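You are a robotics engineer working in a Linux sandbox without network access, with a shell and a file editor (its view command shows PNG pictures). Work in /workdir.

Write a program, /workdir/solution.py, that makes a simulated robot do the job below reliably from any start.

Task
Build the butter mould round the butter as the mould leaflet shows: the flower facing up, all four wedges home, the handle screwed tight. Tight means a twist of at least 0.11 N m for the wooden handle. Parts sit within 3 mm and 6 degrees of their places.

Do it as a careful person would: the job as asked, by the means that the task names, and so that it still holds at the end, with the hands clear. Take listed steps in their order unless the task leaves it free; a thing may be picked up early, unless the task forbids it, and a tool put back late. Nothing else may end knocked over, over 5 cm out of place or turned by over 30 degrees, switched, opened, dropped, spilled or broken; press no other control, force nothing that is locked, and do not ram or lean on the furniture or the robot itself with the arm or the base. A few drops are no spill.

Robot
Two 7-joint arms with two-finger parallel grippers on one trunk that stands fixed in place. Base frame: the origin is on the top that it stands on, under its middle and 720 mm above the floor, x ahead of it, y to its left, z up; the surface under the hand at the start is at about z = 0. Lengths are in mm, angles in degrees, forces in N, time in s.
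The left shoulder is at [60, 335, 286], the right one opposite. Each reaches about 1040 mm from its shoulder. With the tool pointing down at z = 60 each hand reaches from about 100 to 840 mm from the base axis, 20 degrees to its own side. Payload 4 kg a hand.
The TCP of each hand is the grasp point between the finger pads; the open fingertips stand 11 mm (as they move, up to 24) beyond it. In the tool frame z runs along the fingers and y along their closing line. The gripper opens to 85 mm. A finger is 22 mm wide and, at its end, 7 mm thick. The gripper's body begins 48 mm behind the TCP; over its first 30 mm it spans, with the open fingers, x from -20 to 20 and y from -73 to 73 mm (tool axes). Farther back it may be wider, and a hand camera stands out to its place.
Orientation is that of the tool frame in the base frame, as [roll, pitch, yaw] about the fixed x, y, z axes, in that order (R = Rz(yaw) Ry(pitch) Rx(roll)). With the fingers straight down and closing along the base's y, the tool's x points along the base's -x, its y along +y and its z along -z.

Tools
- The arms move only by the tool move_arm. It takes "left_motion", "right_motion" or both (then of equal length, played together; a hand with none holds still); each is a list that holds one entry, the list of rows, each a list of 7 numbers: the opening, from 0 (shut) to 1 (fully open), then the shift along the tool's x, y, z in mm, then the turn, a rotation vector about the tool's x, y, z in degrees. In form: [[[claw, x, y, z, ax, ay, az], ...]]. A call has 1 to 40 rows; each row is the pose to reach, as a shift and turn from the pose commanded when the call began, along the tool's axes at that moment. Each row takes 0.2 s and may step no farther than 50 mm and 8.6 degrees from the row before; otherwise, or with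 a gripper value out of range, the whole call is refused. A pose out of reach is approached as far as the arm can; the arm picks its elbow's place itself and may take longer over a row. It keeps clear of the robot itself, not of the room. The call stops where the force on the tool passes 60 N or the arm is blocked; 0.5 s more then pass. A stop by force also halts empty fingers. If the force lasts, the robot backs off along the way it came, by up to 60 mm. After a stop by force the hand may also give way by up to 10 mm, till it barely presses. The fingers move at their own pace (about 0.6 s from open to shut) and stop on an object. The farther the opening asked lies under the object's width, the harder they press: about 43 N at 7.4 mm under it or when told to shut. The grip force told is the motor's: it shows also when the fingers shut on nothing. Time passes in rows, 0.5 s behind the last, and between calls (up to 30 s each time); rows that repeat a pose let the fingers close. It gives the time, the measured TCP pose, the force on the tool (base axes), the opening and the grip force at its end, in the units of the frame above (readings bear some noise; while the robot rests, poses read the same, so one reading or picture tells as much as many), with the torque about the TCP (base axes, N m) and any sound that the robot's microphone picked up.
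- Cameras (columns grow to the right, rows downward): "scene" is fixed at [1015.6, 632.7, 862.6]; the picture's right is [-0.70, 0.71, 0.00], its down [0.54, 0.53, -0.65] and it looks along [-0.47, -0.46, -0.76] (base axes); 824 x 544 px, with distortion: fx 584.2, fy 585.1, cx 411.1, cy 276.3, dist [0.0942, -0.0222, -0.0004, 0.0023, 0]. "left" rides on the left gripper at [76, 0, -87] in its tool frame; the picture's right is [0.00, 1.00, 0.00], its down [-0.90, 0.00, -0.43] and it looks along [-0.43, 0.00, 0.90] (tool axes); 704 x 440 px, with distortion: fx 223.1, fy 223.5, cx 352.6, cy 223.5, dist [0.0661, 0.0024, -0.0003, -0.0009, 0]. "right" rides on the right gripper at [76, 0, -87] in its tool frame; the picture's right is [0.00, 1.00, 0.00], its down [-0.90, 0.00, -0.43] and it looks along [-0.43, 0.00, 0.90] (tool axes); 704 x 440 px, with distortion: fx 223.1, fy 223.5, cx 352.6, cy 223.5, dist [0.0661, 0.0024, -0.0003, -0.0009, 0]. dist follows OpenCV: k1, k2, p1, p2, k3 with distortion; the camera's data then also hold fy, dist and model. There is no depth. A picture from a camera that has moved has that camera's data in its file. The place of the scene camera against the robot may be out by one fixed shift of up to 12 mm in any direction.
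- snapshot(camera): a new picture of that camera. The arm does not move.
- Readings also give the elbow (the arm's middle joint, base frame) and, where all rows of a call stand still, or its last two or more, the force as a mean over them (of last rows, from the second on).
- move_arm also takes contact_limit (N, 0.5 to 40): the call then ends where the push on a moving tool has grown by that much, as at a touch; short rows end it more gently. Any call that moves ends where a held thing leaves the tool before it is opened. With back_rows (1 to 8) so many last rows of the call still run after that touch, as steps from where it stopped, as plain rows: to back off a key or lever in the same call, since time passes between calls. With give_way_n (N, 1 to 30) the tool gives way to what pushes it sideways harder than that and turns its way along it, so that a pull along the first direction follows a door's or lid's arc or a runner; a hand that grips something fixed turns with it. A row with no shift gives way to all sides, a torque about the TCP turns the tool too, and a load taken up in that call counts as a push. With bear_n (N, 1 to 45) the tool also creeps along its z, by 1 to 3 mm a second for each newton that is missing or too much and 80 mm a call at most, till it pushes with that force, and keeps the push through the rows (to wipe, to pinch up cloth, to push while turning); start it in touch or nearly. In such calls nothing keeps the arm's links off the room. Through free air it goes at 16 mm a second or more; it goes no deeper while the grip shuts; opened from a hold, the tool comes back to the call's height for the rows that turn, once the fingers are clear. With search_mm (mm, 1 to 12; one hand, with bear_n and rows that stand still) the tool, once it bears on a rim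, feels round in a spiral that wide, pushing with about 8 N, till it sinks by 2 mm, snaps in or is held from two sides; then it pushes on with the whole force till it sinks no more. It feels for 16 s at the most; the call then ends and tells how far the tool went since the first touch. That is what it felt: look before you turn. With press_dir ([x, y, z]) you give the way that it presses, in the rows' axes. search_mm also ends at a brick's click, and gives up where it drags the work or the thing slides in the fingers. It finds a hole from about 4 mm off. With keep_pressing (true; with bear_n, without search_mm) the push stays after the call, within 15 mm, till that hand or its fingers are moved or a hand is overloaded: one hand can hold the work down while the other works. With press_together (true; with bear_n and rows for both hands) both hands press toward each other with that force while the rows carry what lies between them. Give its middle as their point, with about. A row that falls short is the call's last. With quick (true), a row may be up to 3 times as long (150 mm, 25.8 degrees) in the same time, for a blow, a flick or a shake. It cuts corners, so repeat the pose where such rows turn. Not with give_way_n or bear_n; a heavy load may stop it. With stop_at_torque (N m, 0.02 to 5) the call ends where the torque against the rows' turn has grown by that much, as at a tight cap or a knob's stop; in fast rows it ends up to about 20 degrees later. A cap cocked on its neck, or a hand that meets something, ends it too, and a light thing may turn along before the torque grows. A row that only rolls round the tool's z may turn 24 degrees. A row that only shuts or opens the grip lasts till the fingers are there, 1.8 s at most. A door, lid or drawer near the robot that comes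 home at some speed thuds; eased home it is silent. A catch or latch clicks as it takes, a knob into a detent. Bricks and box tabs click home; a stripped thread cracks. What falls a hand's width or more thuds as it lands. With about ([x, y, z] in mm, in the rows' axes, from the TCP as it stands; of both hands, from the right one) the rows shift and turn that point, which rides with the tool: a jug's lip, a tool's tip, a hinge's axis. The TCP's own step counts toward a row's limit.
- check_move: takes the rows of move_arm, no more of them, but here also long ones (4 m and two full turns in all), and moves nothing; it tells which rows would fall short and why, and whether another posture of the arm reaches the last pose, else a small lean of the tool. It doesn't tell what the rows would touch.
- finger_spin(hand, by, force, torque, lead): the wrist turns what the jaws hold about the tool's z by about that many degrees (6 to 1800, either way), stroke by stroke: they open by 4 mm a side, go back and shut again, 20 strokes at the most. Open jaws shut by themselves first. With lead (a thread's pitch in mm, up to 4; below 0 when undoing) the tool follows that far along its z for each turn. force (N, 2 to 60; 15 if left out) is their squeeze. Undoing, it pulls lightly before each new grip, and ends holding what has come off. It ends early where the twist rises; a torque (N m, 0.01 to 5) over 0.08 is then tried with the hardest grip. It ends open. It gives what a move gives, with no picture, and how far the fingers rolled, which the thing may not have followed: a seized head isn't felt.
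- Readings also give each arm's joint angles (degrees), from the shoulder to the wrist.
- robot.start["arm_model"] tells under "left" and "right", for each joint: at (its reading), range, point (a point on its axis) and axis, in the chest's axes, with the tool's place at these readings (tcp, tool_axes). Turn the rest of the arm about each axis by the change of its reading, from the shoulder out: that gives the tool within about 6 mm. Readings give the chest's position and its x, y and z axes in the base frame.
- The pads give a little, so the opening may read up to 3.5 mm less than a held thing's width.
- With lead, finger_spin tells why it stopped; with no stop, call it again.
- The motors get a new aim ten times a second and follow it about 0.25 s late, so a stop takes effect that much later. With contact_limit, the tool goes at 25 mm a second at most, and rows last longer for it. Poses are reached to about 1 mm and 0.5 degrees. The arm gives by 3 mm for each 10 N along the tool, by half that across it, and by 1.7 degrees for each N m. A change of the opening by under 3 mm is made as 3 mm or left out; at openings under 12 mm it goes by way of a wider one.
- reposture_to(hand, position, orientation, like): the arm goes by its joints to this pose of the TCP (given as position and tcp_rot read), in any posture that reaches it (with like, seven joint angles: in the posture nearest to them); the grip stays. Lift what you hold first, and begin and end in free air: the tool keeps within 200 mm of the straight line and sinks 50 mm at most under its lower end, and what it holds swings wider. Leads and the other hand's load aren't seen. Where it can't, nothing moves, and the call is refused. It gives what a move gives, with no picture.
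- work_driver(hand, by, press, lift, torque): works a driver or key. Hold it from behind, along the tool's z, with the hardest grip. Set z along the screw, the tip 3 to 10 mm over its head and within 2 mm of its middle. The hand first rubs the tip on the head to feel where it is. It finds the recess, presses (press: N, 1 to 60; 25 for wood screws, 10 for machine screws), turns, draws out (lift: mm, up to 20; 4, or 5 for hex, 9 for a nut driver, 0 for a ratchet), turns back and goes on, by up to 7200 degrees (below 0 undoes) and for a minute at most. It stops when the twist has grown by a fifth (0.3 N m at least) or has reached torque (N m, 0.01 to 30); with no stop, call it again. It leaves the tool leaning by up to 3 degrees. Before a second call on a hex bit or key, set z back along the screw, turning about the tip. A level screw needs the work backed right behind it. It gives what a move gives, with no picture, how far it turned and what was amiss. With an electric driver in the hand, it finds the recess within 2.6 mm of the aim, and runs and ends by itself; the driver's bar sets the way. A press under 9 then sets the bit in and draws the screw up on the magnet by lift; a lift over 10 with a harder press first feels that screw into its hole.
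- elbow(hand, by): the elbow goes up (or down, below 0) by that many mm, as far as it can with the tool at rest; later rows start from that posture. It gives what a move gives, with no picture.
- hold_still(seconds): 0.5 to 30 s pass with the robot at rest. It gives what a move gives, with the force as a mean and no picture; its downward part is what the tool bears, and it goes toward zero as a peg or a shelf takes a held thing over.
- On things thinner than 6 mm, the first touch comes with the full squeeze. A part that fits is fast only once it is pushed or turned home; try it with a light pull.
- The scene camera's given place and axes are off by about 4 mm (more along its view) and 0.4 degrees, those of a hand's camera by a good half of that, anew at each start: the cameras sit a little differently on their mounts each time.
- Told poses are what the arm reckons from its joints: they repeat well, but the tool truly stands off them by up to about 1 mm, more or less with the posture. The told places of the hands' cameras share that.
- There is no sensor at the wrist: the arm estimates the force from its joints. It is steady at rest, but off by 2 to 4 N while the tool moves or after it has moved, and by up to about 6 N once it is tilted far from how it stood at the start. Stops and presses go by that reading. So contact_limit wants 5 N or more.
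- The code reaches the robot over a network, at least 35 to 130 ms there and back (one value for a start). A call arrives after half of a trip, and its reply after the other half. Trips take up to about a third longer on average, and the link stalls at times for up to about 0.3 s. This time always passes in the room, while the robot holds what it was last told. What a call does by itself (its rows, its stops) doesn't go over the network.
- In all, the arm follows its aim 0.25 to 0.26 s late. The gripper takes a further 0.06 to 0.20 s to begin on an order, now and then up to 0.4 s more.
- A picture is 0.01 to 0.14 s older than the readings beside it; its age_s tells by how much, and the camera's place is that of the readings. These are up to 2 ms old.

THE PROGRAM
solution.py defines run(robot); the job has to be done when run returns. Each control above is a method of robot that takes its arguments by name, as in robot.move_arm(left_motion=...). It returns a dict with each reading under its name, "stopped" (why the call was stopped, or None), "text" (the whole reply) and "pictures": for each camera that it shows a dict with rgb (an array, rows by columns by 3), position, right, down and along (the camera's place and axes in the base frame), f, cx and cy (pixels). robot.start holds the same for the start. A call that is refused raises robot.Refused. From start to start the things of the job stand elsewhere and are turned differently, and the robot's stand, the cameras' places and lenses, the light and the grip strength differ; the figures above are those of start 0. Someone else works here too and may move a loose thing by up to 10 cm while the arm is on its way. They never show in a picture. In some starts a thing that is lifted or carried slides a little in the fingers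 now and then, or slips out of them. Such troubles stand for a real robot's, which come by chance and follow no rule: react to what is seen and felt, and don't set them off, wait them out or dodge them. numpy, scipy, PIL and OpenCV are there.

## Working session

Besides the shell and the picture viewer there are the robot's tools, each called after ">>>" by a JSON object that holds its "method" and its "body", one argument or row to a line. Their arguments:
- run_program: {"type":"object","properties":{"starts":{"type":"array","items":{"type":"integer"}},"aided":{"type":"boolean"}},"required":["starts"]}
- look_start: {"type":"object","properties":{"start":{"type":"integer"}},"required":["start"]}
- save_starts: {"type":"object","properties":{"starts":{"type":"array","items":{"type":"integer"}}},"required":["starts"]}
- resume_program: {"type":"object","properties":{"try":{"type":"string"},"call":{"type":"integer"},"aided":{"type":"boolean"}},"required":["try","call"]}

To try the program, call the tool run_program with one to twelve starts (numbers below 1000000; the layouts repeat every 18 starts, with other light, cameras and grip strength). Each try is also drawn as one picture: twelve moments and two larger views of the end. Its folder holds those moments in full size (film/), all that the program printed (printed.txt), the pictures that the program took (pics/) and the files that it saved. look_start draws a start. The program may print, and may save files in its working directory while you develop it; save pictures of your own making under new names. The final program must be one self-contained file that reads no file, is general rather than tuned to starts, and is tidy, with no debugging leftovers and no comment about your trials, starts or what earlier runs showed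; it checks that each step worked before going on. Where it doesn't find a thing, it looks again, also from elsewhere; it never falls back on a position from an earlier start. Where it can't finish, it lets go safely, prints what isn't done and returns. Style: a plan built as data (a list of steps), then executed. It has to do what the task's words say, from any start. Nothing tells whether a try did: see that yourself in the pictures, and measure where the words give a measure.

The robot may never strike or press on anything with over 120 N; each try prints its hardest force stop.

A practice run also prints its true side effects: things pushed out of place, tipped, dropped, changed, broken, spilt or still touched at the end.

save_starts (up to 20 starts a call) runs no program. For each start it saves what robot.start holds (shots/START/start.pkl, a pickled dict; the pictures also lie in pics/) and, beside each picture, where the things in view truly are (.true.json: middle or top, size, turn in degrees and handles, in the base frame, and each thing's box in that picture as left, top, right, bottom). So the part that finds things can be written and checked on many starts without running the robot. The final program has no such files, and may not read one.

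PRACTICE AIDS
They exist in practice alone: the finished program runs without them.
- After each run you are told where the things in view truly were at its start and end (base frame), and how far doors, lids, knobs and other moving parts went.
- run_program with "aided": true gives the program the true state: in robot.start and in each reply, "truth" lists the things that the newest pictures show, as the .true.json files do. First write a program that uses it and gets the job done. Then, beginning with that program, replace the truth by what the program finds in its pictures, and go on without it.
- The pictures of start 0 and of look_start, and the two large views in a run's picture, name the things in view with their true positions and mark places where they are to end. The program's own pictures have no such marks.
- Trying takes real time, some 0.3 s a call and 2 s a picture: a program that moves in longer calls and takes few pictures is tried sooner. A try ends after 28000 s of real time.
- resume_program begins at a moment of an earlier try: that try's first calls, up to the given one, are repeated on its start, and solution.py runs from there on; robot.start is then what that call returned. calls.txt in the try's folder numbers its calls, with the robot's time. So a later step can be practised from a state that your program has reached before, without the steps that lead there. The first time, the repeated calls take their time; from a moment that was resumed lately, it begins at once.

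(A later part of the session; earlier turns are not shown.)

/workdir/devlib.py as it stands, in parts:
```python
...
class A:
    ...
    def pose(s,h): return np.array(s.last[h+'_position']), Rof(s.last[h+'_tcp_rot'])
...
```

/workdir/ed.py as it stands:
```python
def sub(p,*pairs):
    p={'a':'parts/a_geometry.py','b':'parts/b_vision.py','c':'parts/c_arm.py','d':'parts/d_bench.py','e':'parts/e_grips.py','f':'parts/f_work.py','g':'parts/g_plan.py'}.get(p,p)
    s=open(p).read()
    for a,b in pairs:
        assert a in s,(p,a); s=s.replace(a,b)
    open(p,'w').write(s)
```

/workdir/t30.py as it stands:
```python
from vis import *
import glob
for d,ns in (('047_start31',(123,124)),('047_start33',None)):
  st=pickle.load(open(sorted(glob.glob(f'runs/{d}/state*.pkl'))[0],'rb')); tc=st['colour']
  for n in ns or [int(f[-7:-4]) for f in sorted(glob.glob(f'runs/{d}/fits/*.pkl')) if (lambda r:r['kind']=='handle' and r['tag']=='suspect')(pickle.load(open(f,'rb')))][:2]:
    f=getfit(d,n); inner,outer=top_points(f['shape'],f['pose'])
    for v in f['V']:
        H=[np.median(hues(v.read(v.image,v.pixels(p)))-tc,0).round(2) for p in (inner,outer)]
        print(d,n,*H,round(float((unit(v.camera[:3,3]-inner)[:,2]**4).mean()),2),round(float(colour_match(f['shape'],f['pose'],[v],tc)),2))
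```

```bash
cd /workdir && cat dev_tail.py && cat vis.py | head -60 && cat lg.py && ls runs | tail -30
```

```text
# ================================================================ development harness
import warnings; warnings.simplefilter("ignore")
exec(open('/workdir/vistools.py').read())
import os, traceback, json
DEV = json.load(open('/workdir/dev.json'))
LOG = open('log.txt', 'w', buffering=1)
RES = open('residuals.txt', 'w', buffering=1)
STATE = dict(n=0, truth=[], k=0, t=0, worker=None)

def fmt(a):
    if isinstance(a, np.ndarray): return str(desc(a) if a.shape == (4, 4) else a)
    if isinstance(a, Thing): return f"{a.kind}{desc(a.pose)}" + (f" terr={terr(a.kind, a.pose, STATE['truth']):.1f}" if STATE['truth'] else '')
    if isinstance(a, Fit): return f"q={a.quality:.2f} l={100*a.latest:.0f} n={a.count} {desc(a.pose)}"
    if isinstance(a, float): return f"{a:.2f}"
    return str(a)

def trace(tag, *args):
    views = next((a for a in args if isinstance(a, list)), None)
    extra = ''
    if views:
        thing = next(a for a in args if isinstance(a, Thing)); found = next(a for a in args if isinstance(a, Fit))
        STATE['k'] += 1; os.makedirs('fits', exist_ok=True)
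        w = STATE['worker']
        pickle.dump(dict(tag=tag, kind=thing.kind, prior=thing.pose, pose=found.pose, views=[v.tag for v in views],
                         cameras=[v.camera for v in views], others=[(t.kind, t.pose) for t in w.bench.things if t is not thing]),
                    open(f"fits/{STATE['k']:03d}.pkl", 'wb'))
        extra = f" fit#{STATE['k']}"
    print(f"  {tag}:", *(fmt(a) for a in args if not isinstance(a, list)), extra, file=LOG)

class Recorder:
    def __init__(s, robot): s.r = robot; s.start = robot.start; s.Refused = robot.Refused; STATE['truth'] = robot.start.get('truth') or []
    def __getattr__(s, name):
        def call(**k):
            STATE['n'] += 1
            r = getattr(s.r, name)(**k)
            if r.get('truth'):
                STATE['recent'] = STATE.get('recent', [])[-3:] + [r['truth']]; STATE['truth'] = sum(STATE['recent'], [])
            opts = {a: b for a, b in k.items() if not a.endswith('motion')}
            if 'left_position' in r:
                rows = k.get('left_motion', [[]])[0]
                now = frame(*r['left_position'], *r['left_tcp_rot'])
                if rows and 'pose' in STATE: print(STATE['n'], int(bool(r['stopped'])), norm(rows[-1][1:4]), *(now - STATE['pose'] @ from_change(rows[-1][1:]))[:3, 3].round(2), file=RES)
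                STATE['pose'] = now
                print(f"#{STATE['n']} t={r['t']} {name[:4]} {len(rows)} {opts or ''} p={r['left_position']} r={r['left_tcp_rot']} F={r['left_ft_force']} w={r['left_gripper_width']} g={r['left_grasp_force']} j7={r['left_joint angles'][6]},{wrist_angle(now):.0f},sag={286 + raised_elbow(now)[0][2] - r['left_elbow'][2]:.0f},j={np.round(r['left_joint angles'][:6]).astype(int).tolist()}".replace(', ', ' '),
                      r['stopped'] or '', *(l for l in r['text'].split('\n') if not l.startswith(('left_', 'right_', 'chest', 't:', 'left joints', 'right joints', 'truth')) and l.strip() and l.strip() != r['stopped']), file=LOG)
            return r
        return call

_look = Hand.look
def look(self):
    v = _look(self); v.tag = STATE['n']; os.makedirs('views', exist_ok=True)
    pic = dict(v.picture); pic['rgb'] = cv2.imencode('.png', pic['rgb'][..., ::-1], [cv2.IMWRITE_PNG_COMPRESSION, 1])[1]
    pickle.dump(dict(pic=pic, tool=v.tool, camera=v.camera, width=self.width, truth=STATE['truth']), open(f"views/{v.tag:03d}.pkl", 'wb'))
    print(f"#{v.tag} look", file=LOG)
    return v
Hand.look = look

def pack(t): return dict(t.__dict__, seated=next((i for i, st in enumerate(PLAN) if st is t.seated), None))
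def unpack(t): return Thing(**dict(t, seated=None if t['seated'] is None else PLAN[t['seated']]))
def dump_state(w, name, **more):
    pickle.dump(dict(things=[pack(t) for t in w.bench.things], lost=[pack(t) for t in w.bench.lost], colour=w.bench.table_colour, err=w.hand.camera_error,
                     opening=w.hand.opening, aim=w.hand.aim, n=STATE['n'], surveys=w.surveys, setbacks=w.setbacks, **more), open(f'{name}.pkl', 'wb'))

class Enough(BaseException): pass

_init, _perform, _recover, _ready, _line_up, _run, _hunt = Worker.__init__, Worker.perform, Worker.recover, Hand.make_ready, Worker.line_up, run, Worker.search
def init(w, robot, plan):
    _init(w, robot, plan); STATE['worker'] = w
    if DEV.get('pick'):
        DEV['drops'] = np.random.default_rng(int(robot.start['left_position'][0] * 10) + DEV.get('seed', 0)).choice(DEV.get('among', range(12)), DEV['pick'], replace=False).tolist()
        print('drops', sorted(DEV['drops']))
    if DEV.get('resume'):
        d = pickle.load(open(DEV['resume'], 'rb')); STATE['n'] = d['n']
        w.bench.things = [unpack(t) for t in d['things']]; w.bench.lost = [unpack(t) for t in d['lost']]; w.bench.table_colour = d['colour']
        w.hand.camera_error, w.hand.opening, w.hand.aim, w.surveys, w.setbacks = d['err'], d['opening'], d['aim'], d['surveys'], d['setbacks']
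        allthings = w.bench.things + w.bench.lost
        w.base, = [t for t in allthings if t.kind == 'base']
        if 'doubt' in d:
            w.held = None if d['held'] is None else allthings[d['held']]; w.grip, w.taken_from = d['grip'], d['taken']
            STATE['pending'] = Setback('resumed', None if d['doubt'] is None else allthings[d['doubt']])
def ready(h):
    if not DEV.get('resume'): _ready(h)
def perform(w, step):
    if STATE.get('pending'): raise STATE.pop('pending')
    index = PLAN.index(step)
    if STATE['n'] > 2: w.hand.send(np.zeros((1, 6))); dump_state(w, f"state{STATE['n']}")
    print(f"=== step {index} {step.name} (resume at call {STATE['n']}) cpu {time.process_time():.0f}", file=LOG)
    if index >= DEV.get('until', 99): raise Enough
    _perform(w, step)
def recover(w, setback):
    a = w.bench.things + w.bench.lost
    w.hand.send(np.zeros((1, 6)))
    dump_state(w, f"state{STATE['n']}", held=a.index(w.held) if w.held else None, doubt=a.index(setback.thing) if setback.thing else None, grip=w.grip, taken=w.taken_from)
    print(f"  SETBACK {setback} (resume at call {STATE['n']}) cpu {time.process_time():.0f}", file=LOG)
    if w.setbacks > DEV.get('patience', 99): raise Enough
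    _recover(w, setback)
_draw = Worker.draw_out
def draw(w, *a):
    STATE["draws"] = STATE.get("draws", 0) + 1
    if STATE["draws"] > DEV.get("draws", 4): raise Enough
    _draw(w, *a)
Worker.draw_out = draw
def hunt(w, views, area, *a):
    b = w.bench; t0 = time.process_time(); n = STATE['n']
    if not any(is_within(t.middle, area) for t in b.lost): return
    os.makedirs('hunts', exist_ok=True)
    pickle.dump(dict(views=[v.tag for v in views], cameras=[v.camera for v in views], area=area, things=[pack(t) for t in b.things], lost=[pack(t) for t in b.lost], colour=b.table_colour, args=a), open(f"hunts/{n}_{len(a)}.pkl", 'wb'))
    _hunt(w, views, area, *a)
    print(f"  hunted#{n} {time.process_time() - t0:.0f}s, lost:", b.lost_kinds(), file=LOG)
def drop_on_way(w, goal):
    rng = np.random.default_rng(int(abs(w.hand.pose[0, 3]) * 1000) + DEV.get('seed', 0))
    def dropping(*legs, **o):
        poses = []
        for goal, stride in legs: poses += between(poses[-1] if poses else w.hand.aim, goal, stride)
        k = max(2, int(len(poses) * rng.uniform(*DEV.get('share', (0.15, 0.9))))); poses = poses[:k][:38]
        while norm(change_between(w.hand.aim, poses[-1])[3:]) > 160: poses.pop()
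        rows = [[w.hand.opening / 85, *map(float, change_between(w.hand.aim, p))] for p in poses]
        o = min(1, (w.hand.width + 14) / 85)
        for r in rows[-2:]: r[0] = o
        rows.append(list(rows[-1]))
        w.hand.note(w.hand.robot.move_arm(left_motion=[rows])); w.hand.set_opening(0)
        return True
    w.hand.move = dropping
    try: w.travel(goal)
    finally: del w.hand.move
def chance(w):
    if STATE.get('chances', 0) < DEV.get('most', 0) and w.held.kind in DEV.get('kinds', HABITS) and np.random.default_rng(STATE['n'] + DEV.get('seed', 0)).random() < DEV.get('odds', 0):
        STATE['chances'] = STATE.get('chances', 0) + 1
        return True
def line_up(w, step, far, near):
    index = PLAN.index(step)
    if index in DEV.get('drops', ()) and index not in STATE.setdefault('dropped', set()) or chance(w):
        STATE.setdefault('dropped', set()).add(index); drop_on_way(w, w.seat_of(step) @ far @ inv(w.grip))
    return _line_up(w, step, far, near)
_set_down = Worker.set_down
def set_down(w, pose, hover=42):
    if chance(w): drop_on_way(w, raised(pose, hover) @ inv(w.grip))
    _set_down(w, pose, hover)
Worker.set_down = set_down
Worker.__init__, Worker.perform, Worker.recover, Hand.make_ready, Worker.line_up, Worker.search = init, perform, recover, ready, line_up, hunt

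_work = Worker.work
def work(w):
    try: _work(w)
    except Exception:
        traceback.print_exc(file=LOG); raise
Worker.work = work

def run(robot):
    robot = Recorder(robot); t0 = time.process_time()
    try:
        try: _run(robot)
        except Enough: pass
        if DEV.get('extra'): exec(open(DEV['extra']).read(), dict(globals(), w=STATE['worker'], robot=robot))
    except Exception:
        traceback.print_exc(file=LOG); print(traceback.format_exc()[-300:])
    print('cpu', round(time.process_time() - t0), 'calls', STATE['n'])
import pickle,time,sys,os
exec(''.join(open(f'/workdir/parts/{n}').read() for n in sorted(os.listdir('/workdir/parts')) if n.endswith('.py')))
exec(open('/workdir/vistools.py').read())
def trace(*a): pass
import sys,re
# compact view of a log: lg.py dir from_step to_step [-q]
d=sys.argv[1]; a=int(sys.argv[2]) if len(sys.argv)>2 else -1; b=int(sys.argv[3]) if len(sys.argv)>3 and sys.argv[3][0]!='-' else a
quiet='-q' in sys.argv
cur=-1
for l in open(f'/workdir/runs/{d}/log.txt'):
    l=l.rstrip()
    m=re.match(r'=== step (\d+)',l)
    if m: cur=int(m.group(1))
    if not a<=cur<=b or l.endswith(' look') or ' hold 0' in l: continue
    l=re.sub(r'stopped in row (\d+) \(left hand\): the force on the tool changed by as much as was asked.*',r'TOUCH@\1',l)
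    l=l.replace("'contact_limit'",'cl').replace(', ',' ')
    l=l if "-j" in sys.argv else re.sub(r" j7=\S+j=\[.*?\]","",l); l=re.sub(r' t=\S+','',l); l=re.sub(r'\s+',' ',l).replace('[ ','[').replace(' ]',']')
    if l.startswith('#'):
        plain=re.search(r'g=\S+ ?$',l)
        if quiet and plain and ('{' not in l or 'cl: 8' in l): continue
        l=re.sub(r' r=\[.*?\]','',l)
    else:
        l=re.sub(r'(\w+)\[[^\]]*\]( terr=\S+)? q=',r'\1\2 q=',l)
        l=re.sub(r'(\.\d)\d',r'\1',l) if 'q=' not in l else re.sub(r'(?<!q=0)(\.\d)\d',r'\1',l)
    print(l[:330])
038_start104
038_start112
038_start19
038_start35
039_start20
039_start21
039_start22
039_start23
040_start21
041_start23
042_start200
042_start201
042_start202
042_start203
042_start204
042_start205
043_start112
044_start24
044_start25
044_start26
044_start27
044_start28
044_start29
045_start24
047_start30
047_start31
047_start32
047_start33
047_start36
047_start37
```

```bash
cd /workdir && cat parts/e_grips.py
```

```text
# ---------------------------------------------------------------- choosing a grip

@dataclass
class Grip:
    """The fingertips' pose on a part, the part's width there, and how much wider the fingers come."""
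    tips: np.ndarray
    width: float
    room: float = 14

    @property
    def tool(self):
        return self.tips @ frame(z=-fingertip(self.width))

    @property
    def opening(self):
        return min(self.width + self.room, FULL_OPENING)


# The grips by which upright parts are fitted, and how far they may be shifted along the part.
USUAL_GRIPS = {
    "end": (Grip(downward(0, 0, 39), 16, 26), ()),
    "side": (Grip(downward(0, 0, 35), 16, 26), (20, -20)),
    "plate": (Grip(downward(0, 0, 3), 54, 22), (12, -12, 22, -22)),
    "butter": (Grip(downward(0, 0, 8), 52, 22), ()),
    "wedge": (Grip(downward(0, 0, 52), 16, 16), ()),
    "lid": (Grip(downward(0, 0, 16), 26, 24), ()),
    "handle": (Grip(downward(0, 0, 22), 35.5, 24), ()),
}
SIDE_TOP_GRIP = Grip(downward(0, 0, 56.5), 16)


def across(axes, z, half_x, half_y, half_z):
    """Pairs of a block's faces, each as a pose with its y through them, and the block's half sizes in that pose."""
    pairs = {"x": (frame(z=z, yaw=90), (half_y, half_x, half_z)), "y": (frame(z=z), (half_x, half_y, half_z)),
             "z": (frame(z=z, roll=90), (half_x, half_z, half_y))}
    return [pairs[axis] for axis in axes]


# The faces by which a part can be held when it lies otherwise.
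FACES = {
    "end": across("xyz", 35.5, 28, 8, 35.5),
    "side": across("yz", 32.5, 88, 8, 32.5),
    "plate": across("yz", 8, 50.8, 26.8, 8),
    "butter": across("yz", 19, 49.7, 26, 19),
    "wedge": across("xy", 50, 4.7, 7.7, 19.7) + across("z", 35, 4.7, 7.7, 35),
    "lid": across("yz", 7.3, 50.8, 26.9, 7.3) + [(frame(z=21.5, yaw=yaw), (3, 13, 6)) for yaw in (0, 90)],
    "handle": [(frame(z=34, yaw=yaw), (3, 17.75, 4.5)) for yaw in (0, 12, -12, 24, -24, 36, -36)] + across("z", 26, 6, 6, 26),
}
PAD = box(np.arange(-9.75, 10, 1.5), (0,), np.arange(-1, -29, -1.5))     # points of a pad, 2.25 square mm each


def usual_grips(kind):
    """The usual grip and variants of it for tight places, each with its cost."""
    grip, shifts = USUAL_GRIPS[kind]
    for room, back, shift, flip in itertools.product((grip.room, 9), (0, 3, 6), (0, *shifts), (0, 180)):
        yield back + abs(shift) / 8 + 2 * (room < grip.room), Grip(grip.tips @ frame(x=shift, z=-back, yaw=flip), grip.width, room)


@functools.cache
def other_grips(kind, *ups):
    """Grips, each with its cost, that keep the gripper off the ground with these directions of the part pointing up."""
    shape, ups, grips = SHAPES[kind], unit(np.array(ups)), []
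    for (faces, half), angle, flip in itertools.product(FACES[kind], range(0, 360, 4), (0, 180)):
        width, axes = 2 * half[1], (faces @ frame(pitch=angle) @ frame(yaw=flip))[:3, :3]
        if (ups @ axes[:, 2]).max() > -0.54 or (ups @ axes[:, 0]).min() < -0.66:
            continue
        tips = carry(faces, box(*(np.linspace(-h - 10, h + 10, 9) if k != 1 else (0,) for k, h in enumerate(half))))
        gripper = (gripper_shape(round(width)).corners - UP * fingertip(width)) @ axes.T
        for up in ups:
            lack = (shape.corners @ up).min() + 1.5 - (gripper @ up).min() - tips @ up
            tips = tips + np.outer(lack.clip(0) / (axes[:, 2] @ up), axes[:, 2])
        for tip in tips[np.unique((tips / 3).round(), axis=0, return_index=True)[1]]:
            touching = (abs(carry(inv(faces), tip + PAD @ axes.T)[:, ::2]) < half[::2]).all(1)
            if touching.sum() >= 19:
                centre, pose = PAD[touching].mean(0), frame(*tip)
                pose[:3, :3] = axes
                lever = norm(carry(inv(pose), shape.middle)[::2] - centre[::2])
                cost = ((lever + 25) / np.sqrt(touching.sum()) + norm(centre + UP * 10) / 10
                        + (angle_between(-axes[:, 2], ups[-1]) / 30) ** 2 + 3 * (width > 68))
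                grips += [(cost, Grip(pose, width, 20)), (cost + 1, Grip(pose, width, 8))]
    return grips


class GripPlanner:
    """Finds how a thing can be picked up without touching others, and where it has to be put down first."""

    def __init__(self, bench, thing, seat=np.eye(4)):
        self.bench, self.thing, self.seats = bench, thing, (seat, seat @ HALF_TURN)
        self.free_places = functools.cache(lambda posture, turn: list(itertools.islice(
            bench.free_places(thing, resting(thing.shape, *posture) @ frame(yaw=turn)), 120)))

    def is_clear(self, grip, pose, margin, along=(0, 20, 50)):
        """Whether the gripper can come to the thing at this pose, and shut."""
        thing = self.thing
        if strain(pose @ grip.tool @ frame(z=-along[-1] - 20)) == np.inf:
            return False
        for back, opening in ((0, grip.width), *((back, grip.opening) for back in along)):
            gripper, tool = gripper_shape(round(opening)), pose @ grip.tool @ frame(z=-back)
            _, ys, zs = carry(tool, gripper.corners).T
            if (zs.min() < min(margin, 0.5) or ys.min() < -300 or ys.max() > 820
                    or opening > grip.width and gap(gripper, tool, thing.shape, pose) < 1
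                    or self.bench.clearance(gripper, tool, thing) < margin):
                return False
        return True

    def possible(self, options, pose, margin):
        """Those of the grips that can take the thing at this pose, the best first."""
        costs = sorted(((cost + strain(pose @ grip.tool), grip) for cost, grip in options), key=lambda entry: entry[0])
        return (grip for cost, grip in costs[:2500] if cost < np.inf and self.is_clear(grip, pose, margin))

    def carry_to(self, places, pose, margin):
        """Grips that take the thing from its pose to one of the places, which differ only in spot and heading."""
        options = other_grips(self.thing.kind, *(tuple(p[2, :3].round(2)) for p in (pose, places[0]))) if places else ()
        unused = dict(enumerate(places))
        for grip in itertools.islice(self.possible(options, pose, margin), 60 if len(places) > 5 else 600):
            for cost, rank in sorted((strain(place @ grip.tool) + rank / 30, rank) for rank, place in unused.items()):
                if cost < np.inf and self.is_clear(grip, places[rank], 1.2, (0, 30)):
                    yield grip, unused.pop(rank), False

    def advance(self, pose, margin):
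        """A way to take the thing from this pose to its seat, or a quarter turn nearer to upright, best to where it can go on."""
        turns, now = self.thing.habit.postures, Thing(self.thing.kind, pose).posture
        if pose[2, 2] > 0.9:
            for grip in self.possible(usual_grips(self.thing.kind), pose, margin):
                return grip, min(self.seats, key=lambda seat: strain(seat @ grip.tool)), True
        fallback = None
        for posture, turn in itertools.product(turns, (0, 180)):
            if turns[posture] < turns[now]:
                for found in itertools.islice(self.carry_to(self.free_places(posture, turn), pose, margin), 4):
                    if self.advance(found[1], 1.4):
                        return found
                    fallback = fallback or found
        return fallback

    def make_room(self, pose, margin):
        """A way to put the thing, lying as it does, where it can be taken further."""
        places = max((self.free_places(self.thing.posture, turn) for turn in (0, 180)),
                     key=lambda places: places[0][2, :3] @ pose[2, :3] if places else -1)
        places = list(itertools.islice((place for place in places if self.advance(place, 1.4)), 5))
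        return next(self.carry_to(places, pose, margin), None)

    def plan(self, aside):
        """The grip, the pose that the thing is to get, and whether that is its seat; None if there is no grip."""
        for margin, way in itertools.product((1.4, 0.3, -1.5), (self.advance, self.make_room)[aside:]):
            if found := way(self.thing.pose, margin):
                trace("grip", self.thing, margin, self.thing.pose @ found[0].tool, found[0].opening, found[1], found[1] @ found[0].tool)
                return found

    def ways_out(self):
        """Shifts along the ground that bring the thing to where it lies freer, the best first."""
        bench, thing, shifts = self.bench, self.thing, []
        afloat = raised(thing.pose, 2)
        least = min(bench.clearance(thing.shape, afloat, thing), 1) - 1.5
        for way in ring(10, 0, 24):
            for count in range(1, 21):
                pose = frame(*count * way) @ afloat
                if bench.clearance(thing.shape, pose, thing) < least:
                    break
                if count > 1 and is_within(thing.middle + count * way, HANDY_AREA):
                    shifts.append((bench.crowding(thing, pose) + count / 3, count * way))
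        return [shift for _, shift in sorted(shifts, key=lambda entry: entry[0])]

    def drag(self):
        """The poses between which the shut fingers, pressed on the thing's top, can draw it out of a tight spot."""
        bench, thing, gripper = self.bench, self.thing, gripper_shape(0)
        spots = (thing.pose @ FACES[thing.kind][0][0])[:3, 3] + np.vstack([np.zeros(3), ring(12, 0, 8), ring(24, 0, 8)])
        tops = np.min([bench.ground(spots + offset) for offset in ring(3, 0, 4)], 0)
        spots[:, 2] = bench.ground(spots)
        starts = [downward(*spot, heading, lean) @ frame(11 * np.sign(lean), 0, -fingertip(0))
                  for spot in spots[tops > bench.ground(spots, thing) + 4][:5]
                  for heading, lean in itertools.product(range(0, 360, 15), (0, 15, -15, 30, -30, 45))]

        def is_open(tool):
            return strain(tool) < np.inf and bench.clearance(gripper, raised(tool, -2), thing) > 2

        starts = sorted((start for start in starts if is_open(start) and is_open(raised(start, 30))
                         and gap(gripper, start, thing.shape, thing.pose) > -2), key=strain)
        for shift, start in itertools.product(self.ways_out()[:60], starts[:25]):
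            if all(is_open(frame(*share * shift) @ start) for share in np.linspace(1, 0, 9)):
                trace("drag", thing, start, shift)
                return start, frame(*shift) @ start
        raise Setback(f"the {thing.kind} cannot be gripped where it lies", thing)
```

```bash
cd /workdir && grep -n -E "===|SETBACK|down:" runs/047_start37/log.txt | sed -E 's/\s+/ /g' | cut -c1-150 | tail -40; echo; for f in runs/0[34]*/log.txt; do awk -v f=$f '/=== step/{s=$4" "$5" "$6} /down:/{gsub(/[\[\]]/," "); if (s ~ /wedge/ && $4>3) print f, s, $2,$3,$4,$5,$6,$7}' $f; done
```

```text
1:=== step 0 left end (resume at call 0) cpu 0
66: down: [ 0.59 0.19 0.73 0.04 0.05 -0.04] 
74:=== step 1 right end (resume at call 47) cpu 44
94: down: [ 0.31 -0.4 0.74 -0.03 0.01 0.15] 
102:=== step 2 flower plate (resume at call 65) cpu 45
126: down: [ 0.19 0.33 0.84 0.35 -0.04 -0.08] 
134:=== step 3 butter (resume at call 83) cpu 47
172: down: [ 0.66 -0.38 -0.79 0.02 -0.39 0.02] 
180:=== step 4 near side (resume at call 113) cpu 49
229:=== step 5 far side (resume at call 142) cpu 51
278:=== step 6 far left wedge (resume at call 171) cpu 53
302: down: [-0.07 -0.02 -1.13 0.13 0.1 -0.18] 
314:=== step 7 far right wedge (resume at call 191) cpu 55
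338: down: [ 0.33 0.29 0.61 -0.2 -0.1 -0.33] 
346:=== step 8 near left wedge (resume at call 209) cpu 57
370: down: [-0.26 -0.05 20. -0.15 -0.05 0.03] 
385: down: [-0.59 -0.35 19.8 0.13 0.25 0.13] 
400: down: [ 1.04 0.32 19.77 -0.16 -0.3 0.07] 
403: SETBACK the near left wedge does not go into its place (resume at call 236) cpu 60
423:=== step 8 near left wedge (resume at call 251) cpu 61
447: down: [-0.11 -0.08 -0.67 -0.15 -0.07 -0.02] 
455:=== step 9 near right wedge (resume at call 269) cpu 63
485: down: [-0.05 0.2 0.18 0.3 0.04 -0.32] 
493:=== step 10 lid (resume at call 289) cpu 65
517: down: [-0.42 1.17 0.02 0.04 -0.19 0.21] 
525:=== step 11 handle (resume at call 307) cpu 67
565: SETBACK the handle is not where it was (resume at call 339) cpu 76
590:=== step 11 handle (resume at call 358) cpu 82
608: SETBACK the handle has slipped (resume at call 373) cpu 84
634:=== step 11 handle (resume at call 393) cpu 90
652: SETBACK the handle has slipped (resume at call 408) cpu 91
678:=== step 11 handle (resume at call 428) cpu 100
725: down: [ 0.41 -0.01 4.99 0.14 0.01 0.06] 

runs/030_start11/log.txt near right wedge 0.32 0.35 18.4 0.11 -0.24 -0.06
runs/030_start11/log.txt near right wedge 0.59 0.24 31.63 0.01 0.08 0.17
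runs/036_start34/log.txt near right wedge -0.32 0.24 20.2 -0.04 -0.18 0.22
runs/038_start19/log.txt near left wedge 0.27 -0.1 20.25 0.1 -0.22 -0.16
runs/040_start21/log.txt near right wedge 0.07 0.16 20.49 -0.08 -0.09 -0.15
runs/041_start23/log.txt near left wedge -0.39 0.18 20.98 0.05 0.02 -0.06
runs/044_start24/log.txt near right wedge 0.74 0.02 20.51 0.26 -0.03 0.12
runs/047_start32/log.txt near right wedge 0.21 0.13 20.04 0.19 0.05 0.05
runs/047_start33/log.txt near left wedge 0.2 0.12 20.31 0.27 -0.18 -0.17
runs/047_start37/log.txt near left wedge -0.26 -0.05 20. -0.15 -0.05 0.03
runs/047_start37/log.txt near left wedge -0.59 -0.35 19.8 0.13 0.25 0.13
runs/047_start37/log.txt near left wedge 1.04 0.32 19.77 -0.16 -0.3 0.07
```

```bash
cd /workdir && sed -n 346,455p runs/047_start37/log.txt | grep -v ' look$' | sed -E 's/\s+/ /g; s/stopped in row ([0-9]+) \(left hand\): the force on the tool changed by as much as was asked/TOUCH@\1/; s/ t=[0-9.]+//; s/j7=[^ ]*sag/sag/' | cut -c1-260
```

```text
=== step 8 near left wedge (resume at call 209) cpu 57
 grip: wedge[614.3 488.35 11.95 -0. -0.01 3.06] terr=0.8 1.40 [614.29 488.36 88.41 180. -0.01 3.06] 32 [450.46 260.83 44.54 -0.03 0.09 0.06] [450.59 260.87 121. 179.97 0.09 0.06] 
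#210 move 12 p=[561.0 451.1 151.1] r=[180.0 0.1 3.1] F=[-1.2 0.3 -0.3] w=33.1 g=0.0 sag=0,j=[-12 36 2 86 -2 58] 
#212 move 4 p=[613.8 488.5 126.8] r=[180.0 0.1 3.1] F=[-0.3 -0.8 0.0] w=33.1 g=0.0 sag=1,j=[-15 45 3 73 -2 62] 
 inspect: wedge[614.3 488.35 11.95 -0. -0.01 3.06] terr=0.8 q=0.67 l=69 n=65 [614.22 488.65 11.43 0.02 0.01 0.52] fit#89
#214 move 2 p=[613.8 488.7 126.7] r=[-180.0 0.0 0.6] F=[-0.8 -1.0 0.1] w=33.1 g=0.0 sag=1,j=[-15 45 2 73 -2 62] 
#215 move 10 {'contact_limit': 8} p=[614.0 488.8 87.9] r=[-180.0 0.1 0.6] F=[-0.7 0.2 -0.3] w=32.7 g=0.0 sag=1,j=[-15 48 2 75 -2 57] 
#216 move 1 p=[614.2 488.9 88.2] r=[-180.0 0.0 0.6] F=[-0.6 0.3 0.0] w=16.0 g=22.8 sag=1,j=[-15 48 2 75 -2 57] 
#217 move 4 p=[613.9 488.8 102.5] r=[-180.0 0.0 0.6] F=[-0.2 -0.3 -0.6] w=16.0 g=23.1 sag=1,j=[-15 47 2 74 -2 59] 
#218 move 22 p=[449.8 260.9 178.7] r=[-179.9 -0.1 0.1] F=[-1.6 0.2 1.8] w=16.0 g=23.2 sag=0,j=[9 20 -2 107 1 52] 
 held: wedge[ 449.96 261.03 101.93 -0.1 0.09 -179.9 ] terr=1.1 q=0.69 l=69 n=43 [ 449.59 261.29 101.88 -0.13 -0.02 -179.84] 0.71 [-0.94 -0.22 1.29 -0.04 -0.15 -0.73] fit#90
 base: base[499.86 200.57 -0.02 -0.03 0.09 0.06] terr=0.6 q=0.60 l=60 n=596 [499.66 200.38 -0.04 -0.03 0.1 0.13] fit#91
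 base:host: end[500.49 139.72 24.55 -0.11 0.25 0.17] terr=0.4 q=0.72 l=72 n=100 [500.6 139.84 24.54 -0.14 0.18 -0. ] [ 0.11 0.12 -0. -0.03 -0.06 -0.17] fit#92
 base:host: end[500.56 260.71 24.1 0.01 0.08 0.02] terr=0.9 q=0.73 l=73 n=57 [500.62 260.71 24.12 0.01 0.06 0.03] [ 0.07 -0. 0.02 -0. -0.02 0.01] fit#93
#220 move 7 {'contact_limit': 8} p=[450.7 260.3 154.4] r=[-179.9 0.0 0.1] F=[-1.5 0.2 1.6] w=16.0 g=22.5 sag=-0,j=[9 23 -1 109 1 48] 
 held: wedge[ 450.35 260.69 77.58 -0.13 -0.12 -179.84] terr=1.0 q=0.70 l=70 n=37 [ 450.16 260.66 77.41 -0.1 -0.24 -179.84] 0.71 [-0.52 -0.02 0.73 -0.09 -0.6 -0.15] fit#94
 base: base[499.66 200.38 -0.04 -0.03 0.1 0.13] terr=0.5 q=0.61 l=61 n=602 [499.58 200.32 0.08 -0.05 0.09 0.12] fit#95
 base:host: end[500.52 139.78 24.69 -0.16 0.17 -0.01] terr=0.4 q=0.76 l=76 n=97 [500.53 139.79 24.68 -0.2 0.18 0. ] [ 0.01 0.01 -0. -0.04 0. 0.01] fit#96
 base:host: end[500.55 260.65 24.23 -0.01 0.05 0.02] terr=0.8 q=0.69 l=69 n=50 [500.59 260.61 24.25 -0. 0.03 0.05] [ 0.04 -0.05 0.02 0.01 -0.02 0.03] fit#97
#222 move 20 {'contact_limit': 6} p=[450.9 260.2 141.6] r=[-179.9 -0.1 0.1] F=[-0.8 0.0 1.4] w=16.0 g=22.9 sag=-0,j=[9 24 -1 110 1 46] TOUCH@12; the commanded pose now lies on the row's line, as far along as the tool got
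 down: [-0.26 -0.05 20. -0.15 -0.05 0.03] 
#223 move 6 p=[450.3 260.4 159.6] r=[-179.9 -0.1 0.1] F=[-0.5 1.1 0.0] w=16.0 g=23.1 sag=0,j=[9 22 -1 109 1 49] 
#224 move 5 p=[450.1 260.4 179.6] r=[179.7 -0.4 0.1] F=[-1.0 -0.2 0.0] w=16.0 g=22.2 sag=-0,j=[9 20 -2 107 0 52] 
 held: wedge[ 450.1 260.22 102.61 0.3 0.16 -179.85] terr=1.2 q=0.75 l=75 n=42 [ 449.69 260.07 102.8 0.34 0.14 -179.83] 0.75 [-1.25 0.12 0.97 -0.11 0.31 -0.55] fit#98
 base: base[499.58 200.32 0.08 -0.05 0.09 0.12] terr=0.5 q=0.62 l=62 n=596 [499.42 200.13 0.06 -0.05 0.09 0.09] fit#99
 base:host: end[500.33 139.6 24.66 -0.21 0.18 -0.03] terr=0.6 q=0.76 l=76 n=99 [500.37 139.6 24.65 -0.25 0.14 -0.06] [ 0.03 -0. -0.01 -0.04 -0.04 -0.02] fit#100
 base:host: end[500.47 260.42 24.21 -0.01 0.04 0.01] terr=0.7 q=0.74 l=74 n=57 [500.47 260.44 24.23 -0.01 0.02 -0.04] [-0. 0.02 0.02 -0. -0.01 -0.05] fit#101
#226 move 7 {'contact_limit': 8} p=[450.2 260.2 155.0] r=[179.8 -0.3 0.1] F=[-0.6 -0.2 0.4] w=16.0 g=23.0 sag=-1,j=[9 22 -2 110 1 48] 
 held: wedge[ 449.65 260.01 78.2 0.24 0.04 -179.83] terr=1.7 q=0.67 l=67 n=37 [ 449.7 260.18 78.16 0.2 0.06 -179.78] 0.67 [-0.19 -0.15 0.88 0.14 -0.19 1.32] fit#102
 base: base[499.42 200.13 0.06 -0.05 0.09 0.09] terr=0.6 q=0.63 l=63 n=562 [499.81 200.13 0.15 -0.07 0.09 0.09] fit#103
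 base:host: end[500.76 139.62 24.77 -0.27 0.14 -0.05] terr=0.4 q=0.77 l=77 n=97 [500.76 139.62 24.77 -0.31 0.11 -0.08] [ 0. 0.01 -0. -0.04 -0.02 -0.03] fit#104
 base:host: end[500.85 260.46 24.31 -0.03 0.02 -0.03] terr=0.5 q=0.72 l=72 n=52 [500.89 260.38 24.33 -0.02 0.01 -0.03] [ 0.05 -0.08 0.02 0. -0.01 -0. ] fit#105
#228 move 20 {'contact_limit': 6} p=[450.7 260.3 141.3] r=[179.8 -0.4 0.1] F=[0.0 0.2 0.3] w=16.0 g=23.3 sag=-0,j=[9 24 -2 110 1 45] TOUCH@12; the commanded pose now lies on the row's line, as far along as the tool got
 down: [-0.59 -0.35 19.8 0.13 0.25 0.13] 
#229 move 6 p=[450.5 258.8 159.9] r=[-179.9 0.0 -0.4] F=[-0.5 0.3 -0.2] w=16.0 g=22.4 sag=0,j=[9 22 -2 109 1 49] 
#230 move 5 p=[451.1 260.0 179.8] r=[-179.9 0.0 -0.4] F=[-0.7 0.4 0.0] w=16.0 g=23.0 sag=-0,j=[9 21 -2 107 1 53] 
 held: wedge[450.21 260.39 102.96 -0.1 -0.24 179.72] terr=1.7 q=0.68 l=68 n=52 [450.35 260.55 102.72 -0.09 -0.23 179.71] 0.69 [-0.64 -0.31 1.34 -0.15 0.36 0.28] fit#106
 base: base[499.81 200.13 0.15 -0.07 0.09 0.09] terr=0.3 q=0.65 l=65 n=648 [499.62 200.54 -0.09 -0.08 0.11 0.13] fit#107
 base:host: end[500.62 140.04 24.54 -0.32 0.14 -0.04] terr=0.4 q=0.77 l=77 n=100 [500.55 140.02 24.52 -0.35 0.13 -0.01] [-0.07 -0.01 -0.01 -0.03 -0.01 0.03] fit#108
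 base:host: end[500.68 260.79 24.08 -0.04 0.03 0. ] terr=1.0 q=0.76 l=76 n=55 [500.71 260.81 24.09 -0.03 0.03 -0.06] [ 0.03 0.02 0.01 0. -0. -0.06] fit#109
#232 move 7 {'contact_limit': 8} p=[451.1 259.9 155.8] r=[-179.9 0.0 0.1] F=[-1.5 -0.1 0.3] w=16.0 g=22.7 sag=-0,j=[9 23 -1 109 1 48] 
 held: wedge[ 450.34 260.45 78.72 -0.09 -0.23 -179.79] terr=1.6 q=0.66 l=66 n=47 [ 450.16 260.31 78.67 -0.07 -0.31 -179.84] 0.67 [-0.49 0.07 0.72 -0.01 -0.33 0.91] fit#110
 base: base[499.62 200.54 -0.09 -0.08 0.11 0.13] terr=0.7 q=0.66 l=66 n=658 [499.61 200.28 0.1 -0.1 0.11 0.09] fit#111
 base:host: end[500.5 139.77 24.72 -0.36 0.13 -0.05] terr=0.5 q=0.80 l=80 n=97 [500.56 139.69 24.74 -0.39 0.12 -0.03] [ 0.07 -0.08 0.02 -0.03 -0. 0.02] fit#112
 base:host: end[500.74 260.56 24.26 -0.05 0.03 -0.09] terr=0.7 q=0.74 l=74 n=51 [500.8 260.57 24.28 -0.04 0.02 -0.09] [ 0.06 0.01 0.02 0. -0.01 -0. ] fit#113
#234 move 20 {'contact_limit': 6} p=[451.0 260.2 141.5] r=[-179.9 0.1 0.1] F=[-1.9 -0.1 1.4] w=16.0 g=23.0 sag=-0,j=[9 24 -1 110 1 46] TOUCH@11; the commanded pose now lies on the row's line, as far along as the tool got
 down: [ 1.04 0.32 19.77 -0.16 -0.3 0.07] 
#235 move 6 p=[452.1 261.1 160.2] r=[179.8 -0.2 0.0] F=[-2.7 0.5 0.8] w=16.0 g=22.8 sag=0,j=[8 22 -2 109 0 49] 
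#236 move 1 p=[452.0 261.1 160.1] r=[179.8 -0.2 0.0] F=[-2.6 0.4 0.8] w=16.0 g=22.9 sag=0,j=[8 22 -2 109 0 49] 
 SETBACK the near left wedge does not go into its place (resume at call 236) cpu 60
#237 move 2 p=[452.0 261.1 160.0] r=[179.8 -0.2 0.0] F=[-2.6 0.4 0.7] w=16.0 g=22.5 sag=0,j=[8 22 -2 109 0 49] 
#238 move 18 p=[616.1 489.7 188.8] r=[179.8 -0.5 29.6] F=[-0.7 -0.6 1.0] w=16.0 g=22.8 sag=1,j=[-12 41 9 68 -6 71] 
 held: wedge[ 615.87 489.58 111.66 0.23 0.19 -150.34] terr=2.1 q=0.72 l=72 n=43 [ 615.86 489.23 111.46 0.3 0.13 -150.37] 0.77 [-1.17 0.31 3.13 -0.04 -0.38 -0.58] fit#114
#240 move 35 {'contact_limit': 6} p=[615.8 489.7 103.6] r=[179.8 -0.4 30.1] F=[-1.6 -0.3 1.5] w=16.0 g=22.5 sag=2,j=[-12 47 8 74 -7 59] TOUCH@29; the commanded pose now lies on the row's line, as far along as the tool got
#241 move 1 p=[615.9 489.7 103.5] r=[179.8 -0.4 30.1] F=[-0.9 -0.3 1.3] w=30.0 g=0.0 sag=2,j=[-12 47 8 74 -7 59] 
#242 move 5 p=[616.2 489.6 143.6] r=[179.8 -0.4 30.1] F=[-0.9 -0.4 -0.4] w=30.0 g=0.1 sag=1,j=[-12 44 8 72 -7 64] 
#243 move 11 p=[489.8 341.1 170.2] r=[179.9 -0.2 89.8] F=[-1.6 0.4 -0.2] w=85.1 g=0.2 sag=5,j=[16 26 25 102 -13 54] 
#245 move 15 p=[440.5 341.3 170.1] r=[-179.9 -0.1 -0.1] F=[0.5 -0.3 0.5] w=85.1 g=0.0 sag=-0,j=[0 19 3 111 -1 50] 
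#247 move 6 p=[499.7 241.2 169.3] r=[-179.9 -0.1 0.0] F=[-0.9 -0.7 1.0] w=85.1 g=0.0 sag=0,j=[12 27 2 98 -1 55] 
#249 move 15 p=[440.2 231.4 170.2] r=[180.0 0.1 -89.9] F=[-0.4 -0.3 0.1] w=85.1 g=0.1 sag=4,j=[-2 23 -22 108 11 51] 
 review: base[499.61 200.28 0.1 -0.1 0.11 0.09] terr=0.5 q=0.61 l=53 n=594 [499.75 200.4 0.1 -0.1 0.11 -0.01] 
 review: wedge[551.23 260.03 44.41 -0.09 0.11 -0.09] terr=1.5 q=0.66 l=67 n=147 [549.94 260.61 44.37 -0.09 0.14 4.08] 
 review: wedge[550.71 139.93 44.6 -0.1 0.11 -0.06] terr=0.6 q=0.53 l=25 n=87 [551.21 140.22 44.75 -0.1 0.1 -1.14] 
#251 move 1 p=[440.2 231.3 170.1] r=[180.0 0.1 -89.9] F=[-0.4 -0.3 0.1] w=85.1 g=0.1 sag=4,j=[-2 23 -22 108 11 51] 
=== step 8 near left wedge (resume at call 251) cpu 61
 grip: wedge[ 615.25 489.34 12. 0. 0. -150. ] terr=0.5 1.40 [615.25 489.34 88.47 180. 0. 30. ] 32 [450.68 260.71 44.6 0.1 -0.11 179.99] [450.83 260.83 121.06 179.9 0.11 -0.01] 
#252 move 19 p=[585.5 431.5 150.1] r=[179.8 0.3 29.8] F=[-0.8 -0.4 -0.7] w=31.9 g=0.2 sag=2,j=[-5 39 11 81 -8 61] 
#254 move 4 p=[615.4 488.9 125.9] r=[-179.9 0.0 29.8] F=[-0.7 0.1 0.8] w=31.9 g=0.0 sag=3,j=[-10 45 11 73 -9 63] 
 inspect: wedge[ 615.25 489.34 12. 0. 0. -150. ] terr=0.5 q=0.62 l=72 n=81 [ 615.07 489.25 11.87 -0.02 0.02 -151.14] fit#115
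#256 move 2 p=[615.5 488.9 125.7] r=[-179.9 0.0 28.9] F=[-0.4 0.1 0.6] w=31.9 g=0.1 sag=3,j=[-10 45 11 73 -8 63] 
#257 move 10 {'contact_limit': 8} p=[614.8 489.2 88.3] r=[-179.9 0.0 28.9] F=[-0.5 0.0 0.5] w=31.9 g=0.0 sag=3,j=[-11 48 10 75 -9 58] 
#258 move 1 p=[614.9 489.3 88.6] r=[-179.9 0.0 28.9] F=[-0.3 -0.4 0.8] w=16.0 g=23.2 sag=3,j=[-11 48 10 75 -9 58] 
#259 move 4 p=[614.8 489.2 102.3] r=[-179.9 0.0 28.9] F=[-0.3 -0.5 0.0] w=16.0 g=22.6 sag=2,j=[-11 47 10 74 -9 60] 
#260 move 21 p=[451.1 260.6 179.2] r=[179.7 0.3 0.2] F=[-0.9 -0.6 0.2] w=16.0 g=23.1 sag=-1,j=[10 21 1 107 -1 53] 
 held: wedge[ 450.82 260.2 102.47 0.3 -0.28 -179.8 ] terr=1.1 q=0.63 l=63 n=42 [ 450.68 260.26 102.1 0.32 -0.42 -179.83] 0.69 [-2.17 -0.19 0.72 -0.16 0.75 0.1 ] fit#116
 base: base[499.75 200.4 0.1 -0.1 0.11 -0.01] terr=0.5 q=0.58 l=58 n=639 [499.53 200.47 0.06 -0.11 0.12 0.09] fit#117
 base:host: end[500.49 139.88 24.71 -0.4 0.13 -0.03] terr=0.5 q=0.79 l=79 n=99 [500.46 139.91 24.7 -0.43 0.13 -0.1 ] [-0.03 0.02 -0.01 -0.03 0. -0.07] fit#118
 base:host: end[500.73 260.76 24.23 -0.06 0.03 -0.1 ] terr=0.9 q=0.73 l=73 n=56 [500.68 260.84 24.23 -0.06 0.01 -0.18] [-0.05 0.08 0. -0. -0.02 -0.08] fit#119
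#262 move 7 {'contact_limit': 8} p=[451.0 261.0 155.8] r=[-179.9 0.0 0.2] F=[-0.4 0.3 -0.2] w=16.0 g=23.0 sag=0,j=[11 23 1 109 0 48] 
 held: wedge[ 450.98 261.19 78.7 -0.08 -0.12 -179.83] terr=0.5 q=0.74 l=74 n=45 [ 450.81 260.69 78.44 -0.03 -0.19 -179.88] 0.71 [-1.94 0.3 0.21 -0.18 0.49 1.06] fit#120
 base: base[499.53 200.47 0.06 -0.11 0.12 0.09] terr=0.7 q=0.59 l=59 n=639 [499.67 200. 0.12 -0.12 0.12 0.14] fit#121
 base:host: end[500.66 139.44 24.78 -0.44 0.13 -0.05] terr=0.5 q=0.78 l=78 n=97 [500.68 139.41 24.78 -0.47 0.16 -0.07] [ 0.02 -0.03 -0. -0.03 0.02 -0.02] fit#122
 base:host: end[500.77 260.38 24.29 -0.07 0.01 -0.13] terr=0.5 q=0.71 l=71 n=49 [500.77 260.41 24.3 -0.07 0. -0.24] [-0. 0.03 0.01 0. -0.01 -0.11] fit#123
#264 move 20 {'contact_limit': 6} p=[450.7 260.7 121.3] r=[-179.9 0.0 0.2] F=[-0.4 0.3 1.4] w=16.0 g=22.7 sag=0,j=[11 26 1 112 -1 42] 
 down: [-0.11 -0.08 -0.67 -0.15 -0.07 -0.02] 
#265 move 1 p=[450.6 260.7 121.2] r=[-179.9 0.0 0.2] F=[-0.4 0.3 0.7] w=30.0 g=0.0 sag=0,j=[11 26 1 112 -1 42] 
#266 move 5 p=[450.6 260.5 161.6] r=[-179.9 0.0 0.2] F=[-0.5 0.2 -0.2] w=30.0 g=0.0 sag=-0,j=[11 22 1 109 0 49] 
#267 move 4 p=[405.3 224.7 154.4] r=[-179.9 0.0 0.2] F=[-1.0 0.6 -0.2] w=30.0 g=0.0 sag=-0,j=[17 19 0 116 0 46] 
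 base: base[499.67 200. 0.12 -0.12 0.12 0.14] terr=0.3 q=0.54 l=54 n=406 [499.94 200.33 0.06 -0.12 0.09 0.02] fit#124
 confirm: wedge[ 450.41 260.31 44.61 0.12 -0.12 -179.86] terr=0.8 q=0.54 l=54 n=43 [451.11 260.72 44.46 0.32 0.26 178.14] [-0.33 0.01 -0.07 0.2 0.35 -1.88] fit#125
#269 move 1 p=[405.5 224.9 154.3] r=[-179.9 0.0 0.2] F=[-1.0 0.6 -0.2] w=30.0 g=0.1 sag=-1,j=[17 19 0 115 0 46] 
=== step 9 near right wedge (resume at call 269) cpu 63
```

```bash
cd /workdir && for d in 036_start34 038_start19 040_start21 041_start23 044_start24 047_start32 047_start33; do echo $d; grep -n -B1 -A0 -E "down: \[ ?-?[0-9.]+ +-?[0-9.]+ +(19|20)\.[0-9]* " runs/$d/log.txt | sed -E 's/\s+/ /g; s/stopped in row ([0-9]+) \(left hand\): the force on the tool changed by as much as was asked/TOUCH@\1/; s/ t=[0-9.]+//; s/j7=[^ ]*sag/sag/' | cut -c1-230; done
```

```text
036_start34
393-#231 move 22 {'contact_limit': 6} p=[451.1 138.5 141.8] r=[179.8 0.0 0.0] F=[0.4 0.5 -0.8] w=16.0 g=29.1 sag=-1,j=[23 28 -4 103 2 49] TOUCH@14; the commanded pose now lies on the row's line, as far along as the tool got
394: down: [-0.32 0.24 20.2 -0.04 -0.18 0.22] 
038_start19
358-#214 move 20 {'contact_limit': 6} p=[452.3 260.6 141.8] r=[179.8 0.8 0.4] F=[1.1 -1.5 1.3] w=16.1 g=42.2 sag=0,j=[8 25 -2 109 1 47] TOUCH@11; the commanded pose now lies on the row's line, as far along as the tool got
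359: down: [ 0.27 -0.1 20.25 0.1 -0.22 -0.16] 
040_start21
502-#498 move 20 {'contact_limit': 6} p=[450.3 139.5 141.3] r=[-180.0 0.5 0.0] F=[0.9 0.7 -1.3] w=16.0 g=21.2 sag=-0,j=[23 28 -3 102 2 50] TOUCH@12; the commanded pose now lies on the row's line, as far along as the tool got
503: down: [ 0.07 0.16 20.49 -0.08 -0.09 -0.15] 
041_start23
341-#405 move 20 {'contact_limit': 6} p=[451.5 260.1 142.2] r=[179.9 0.3 0.2] F=[1.5 2.5 -0.1] w=16.1 g=24.6 sag=1,j=[22 24 16 110 -9 47] TOUCH@11; the commanded pose now lies on the row's line, as far along as the tool got
342: down: [-0.39 0.18 20.98 0.05 0.02 -0.06] 
044_start24
699-#466 move 22 {'contact_limit': 6} p=[451.8 140.0 141.3] r=[179.9 0.6 0.6] F=[-1.0 1.8 -0.2] w=16.0 g=30.4 sag=-0,j=[24 28 -3 102 1 50] TOUCH@13; the commanded pose now lies on the row's line, as far along as the tool got
700: down: [ 0.74 0.02 20.51 0.26 -0.03 0.12] 
047_start32
474-#295 move 20 {'contact_limit': 6} p=[453.4 139.6 140.3] r=[179.8 0.4 0.0] F=[0.6 -0.8 0.3] w=15.9 g=41.0 sag=-1,j=[28 28 4 102 -3 49] TOUCH@12; the commanded pose now lies on the row's line, as far along as the tool got
475: down: [ 0.21 0.13 20.04 0.19 0.05 0.05] 
047_start33
429-#262 move 22 {'contact_limit': 6} p=[451.7 259.8 141.7] r=[179.8 0.1 0.0] F=[0.0 -0.8 0.0] w=16.0 g=33.1 sag=-1,j=[9 24 -2 110 1 46] TOUCH@14; the commanded pose now lies on the row's line, as far along as the tool got
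430: down: [ 0.2 0.12 20.31 0.27 -0.18 -0.17] 
```

```bash
cd /workdir && python3 - <<'E'
from ed import sub
sub('f',("NUDGES = [(0, 0), (0.8, 0.4), (-0.5, -0.4)]","NUDGES = [(0, 0), (0.8, 0.4), (-0.5, -0.4), (0.9, -0.2)]"),
("if self.held.pose[2, 3] - seat[2, 3] < step.play[2] - 1:","if self.held.pose[2, 3] - seat[2, 3] < max(3, step.play[2] - 1):"))
E
python3 t30.py; ls runs/047_start31/hunts; cat sf.py | head -30
```

```text
047_start31 123 [-0.16 -0.28  0.58] [-0.16 -0.28  0.56] 0.38 0.02
047_start31 123 [ 0.14  0.34 -1.29] [-0.02  0.07 -1.08] 0.44 0.01
047_start31 123 [ 0.13  0.38 -1.21] [-0.    0.04 -0.93] 0.55 0.01
047_start31 124 [-0.17 -0.29  0.52] [-0.17 -0.29  0.41] 0.38 0.01
047_start31 124 [ 0.13  0.3  -1.22] [-0.01  0.06 -0.94] 0.44 0.02
047_start31 124 [ 0.16  0.34 -1.14] [-0.    0.03 -0.88] 0.55 0.02
047_start33 144 [ 0.14  0.23 -0.1 ] [0.   0.07 0.13] 0.77 0.62
047_start33 144 [ 0.1   0.16 -0.46] [0.   0.04 0.18] 0.78 0.39
047_start33 144 [ 0.14  0.21 -0.05] [0.   0.01 0.26] 0.77 0.58
047_start33 146 [ 0.14  0.22 -0.05] [0.01 0.07 0.09] 0.78 0.68
047_start33 146 [ 0.08  0.11 -0.62] [0.01 0.05 0.22] 0.8 0.32
047_start33 146 [ 0.06 -0.04  0.1 ] [0.01 0.02 0.24] 0.79 0.15
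235_1.pkl
301_0.pkl
301_1.pkl
324_1.pkl
340_1.pkl
352_0.pkl
352_1.pkl
370_1.pkl
386_1.pkl
399_0.pkl
399_1.pkl
423_1.pkl
439_1.pkl
452_0.pkl
452_1.pkl
466_0.pkl
466_1.pkl
480_0.pkl
480_1.pkl
500_0.pkl
500_1.pkl
514_0.pkl
514_1.pkl
529_0.pkl
529_1.pkl
544_0.pkl
544_1.pkl
558_0.pkl
558_1.pkl
577_0.pkl
577_1.pkl
592_0.pkl
592_1.pkl
# sf.py dir [-c3] [-f] [-sWxH] items: N = fit overlay, vN = plain view
from vis import *
d=sys.argv[1]; cols=3; full=False; size=(460,300); ims=[]
for a in sys.argv[2:]:
    if a.startswith('-c'): cols=int(a[2:])
    elif a=='-f': full=True
    elif a.startswith('-s'): size=tuple(map(int,a[2:].split('x')))
    elif '_start' in a: d=a
    elif a[0]=='v': ims.append(overlay(getview(d,int(a[1:])),[],size=size,full=True))
    else:
        f=getfit(d,int(a)); ims+=[overlay(v,[(f['shape'],f['pose'])],f['solids'],size,full) for v in f['V']]
sheet(ims,'v/h.png',cols)
```

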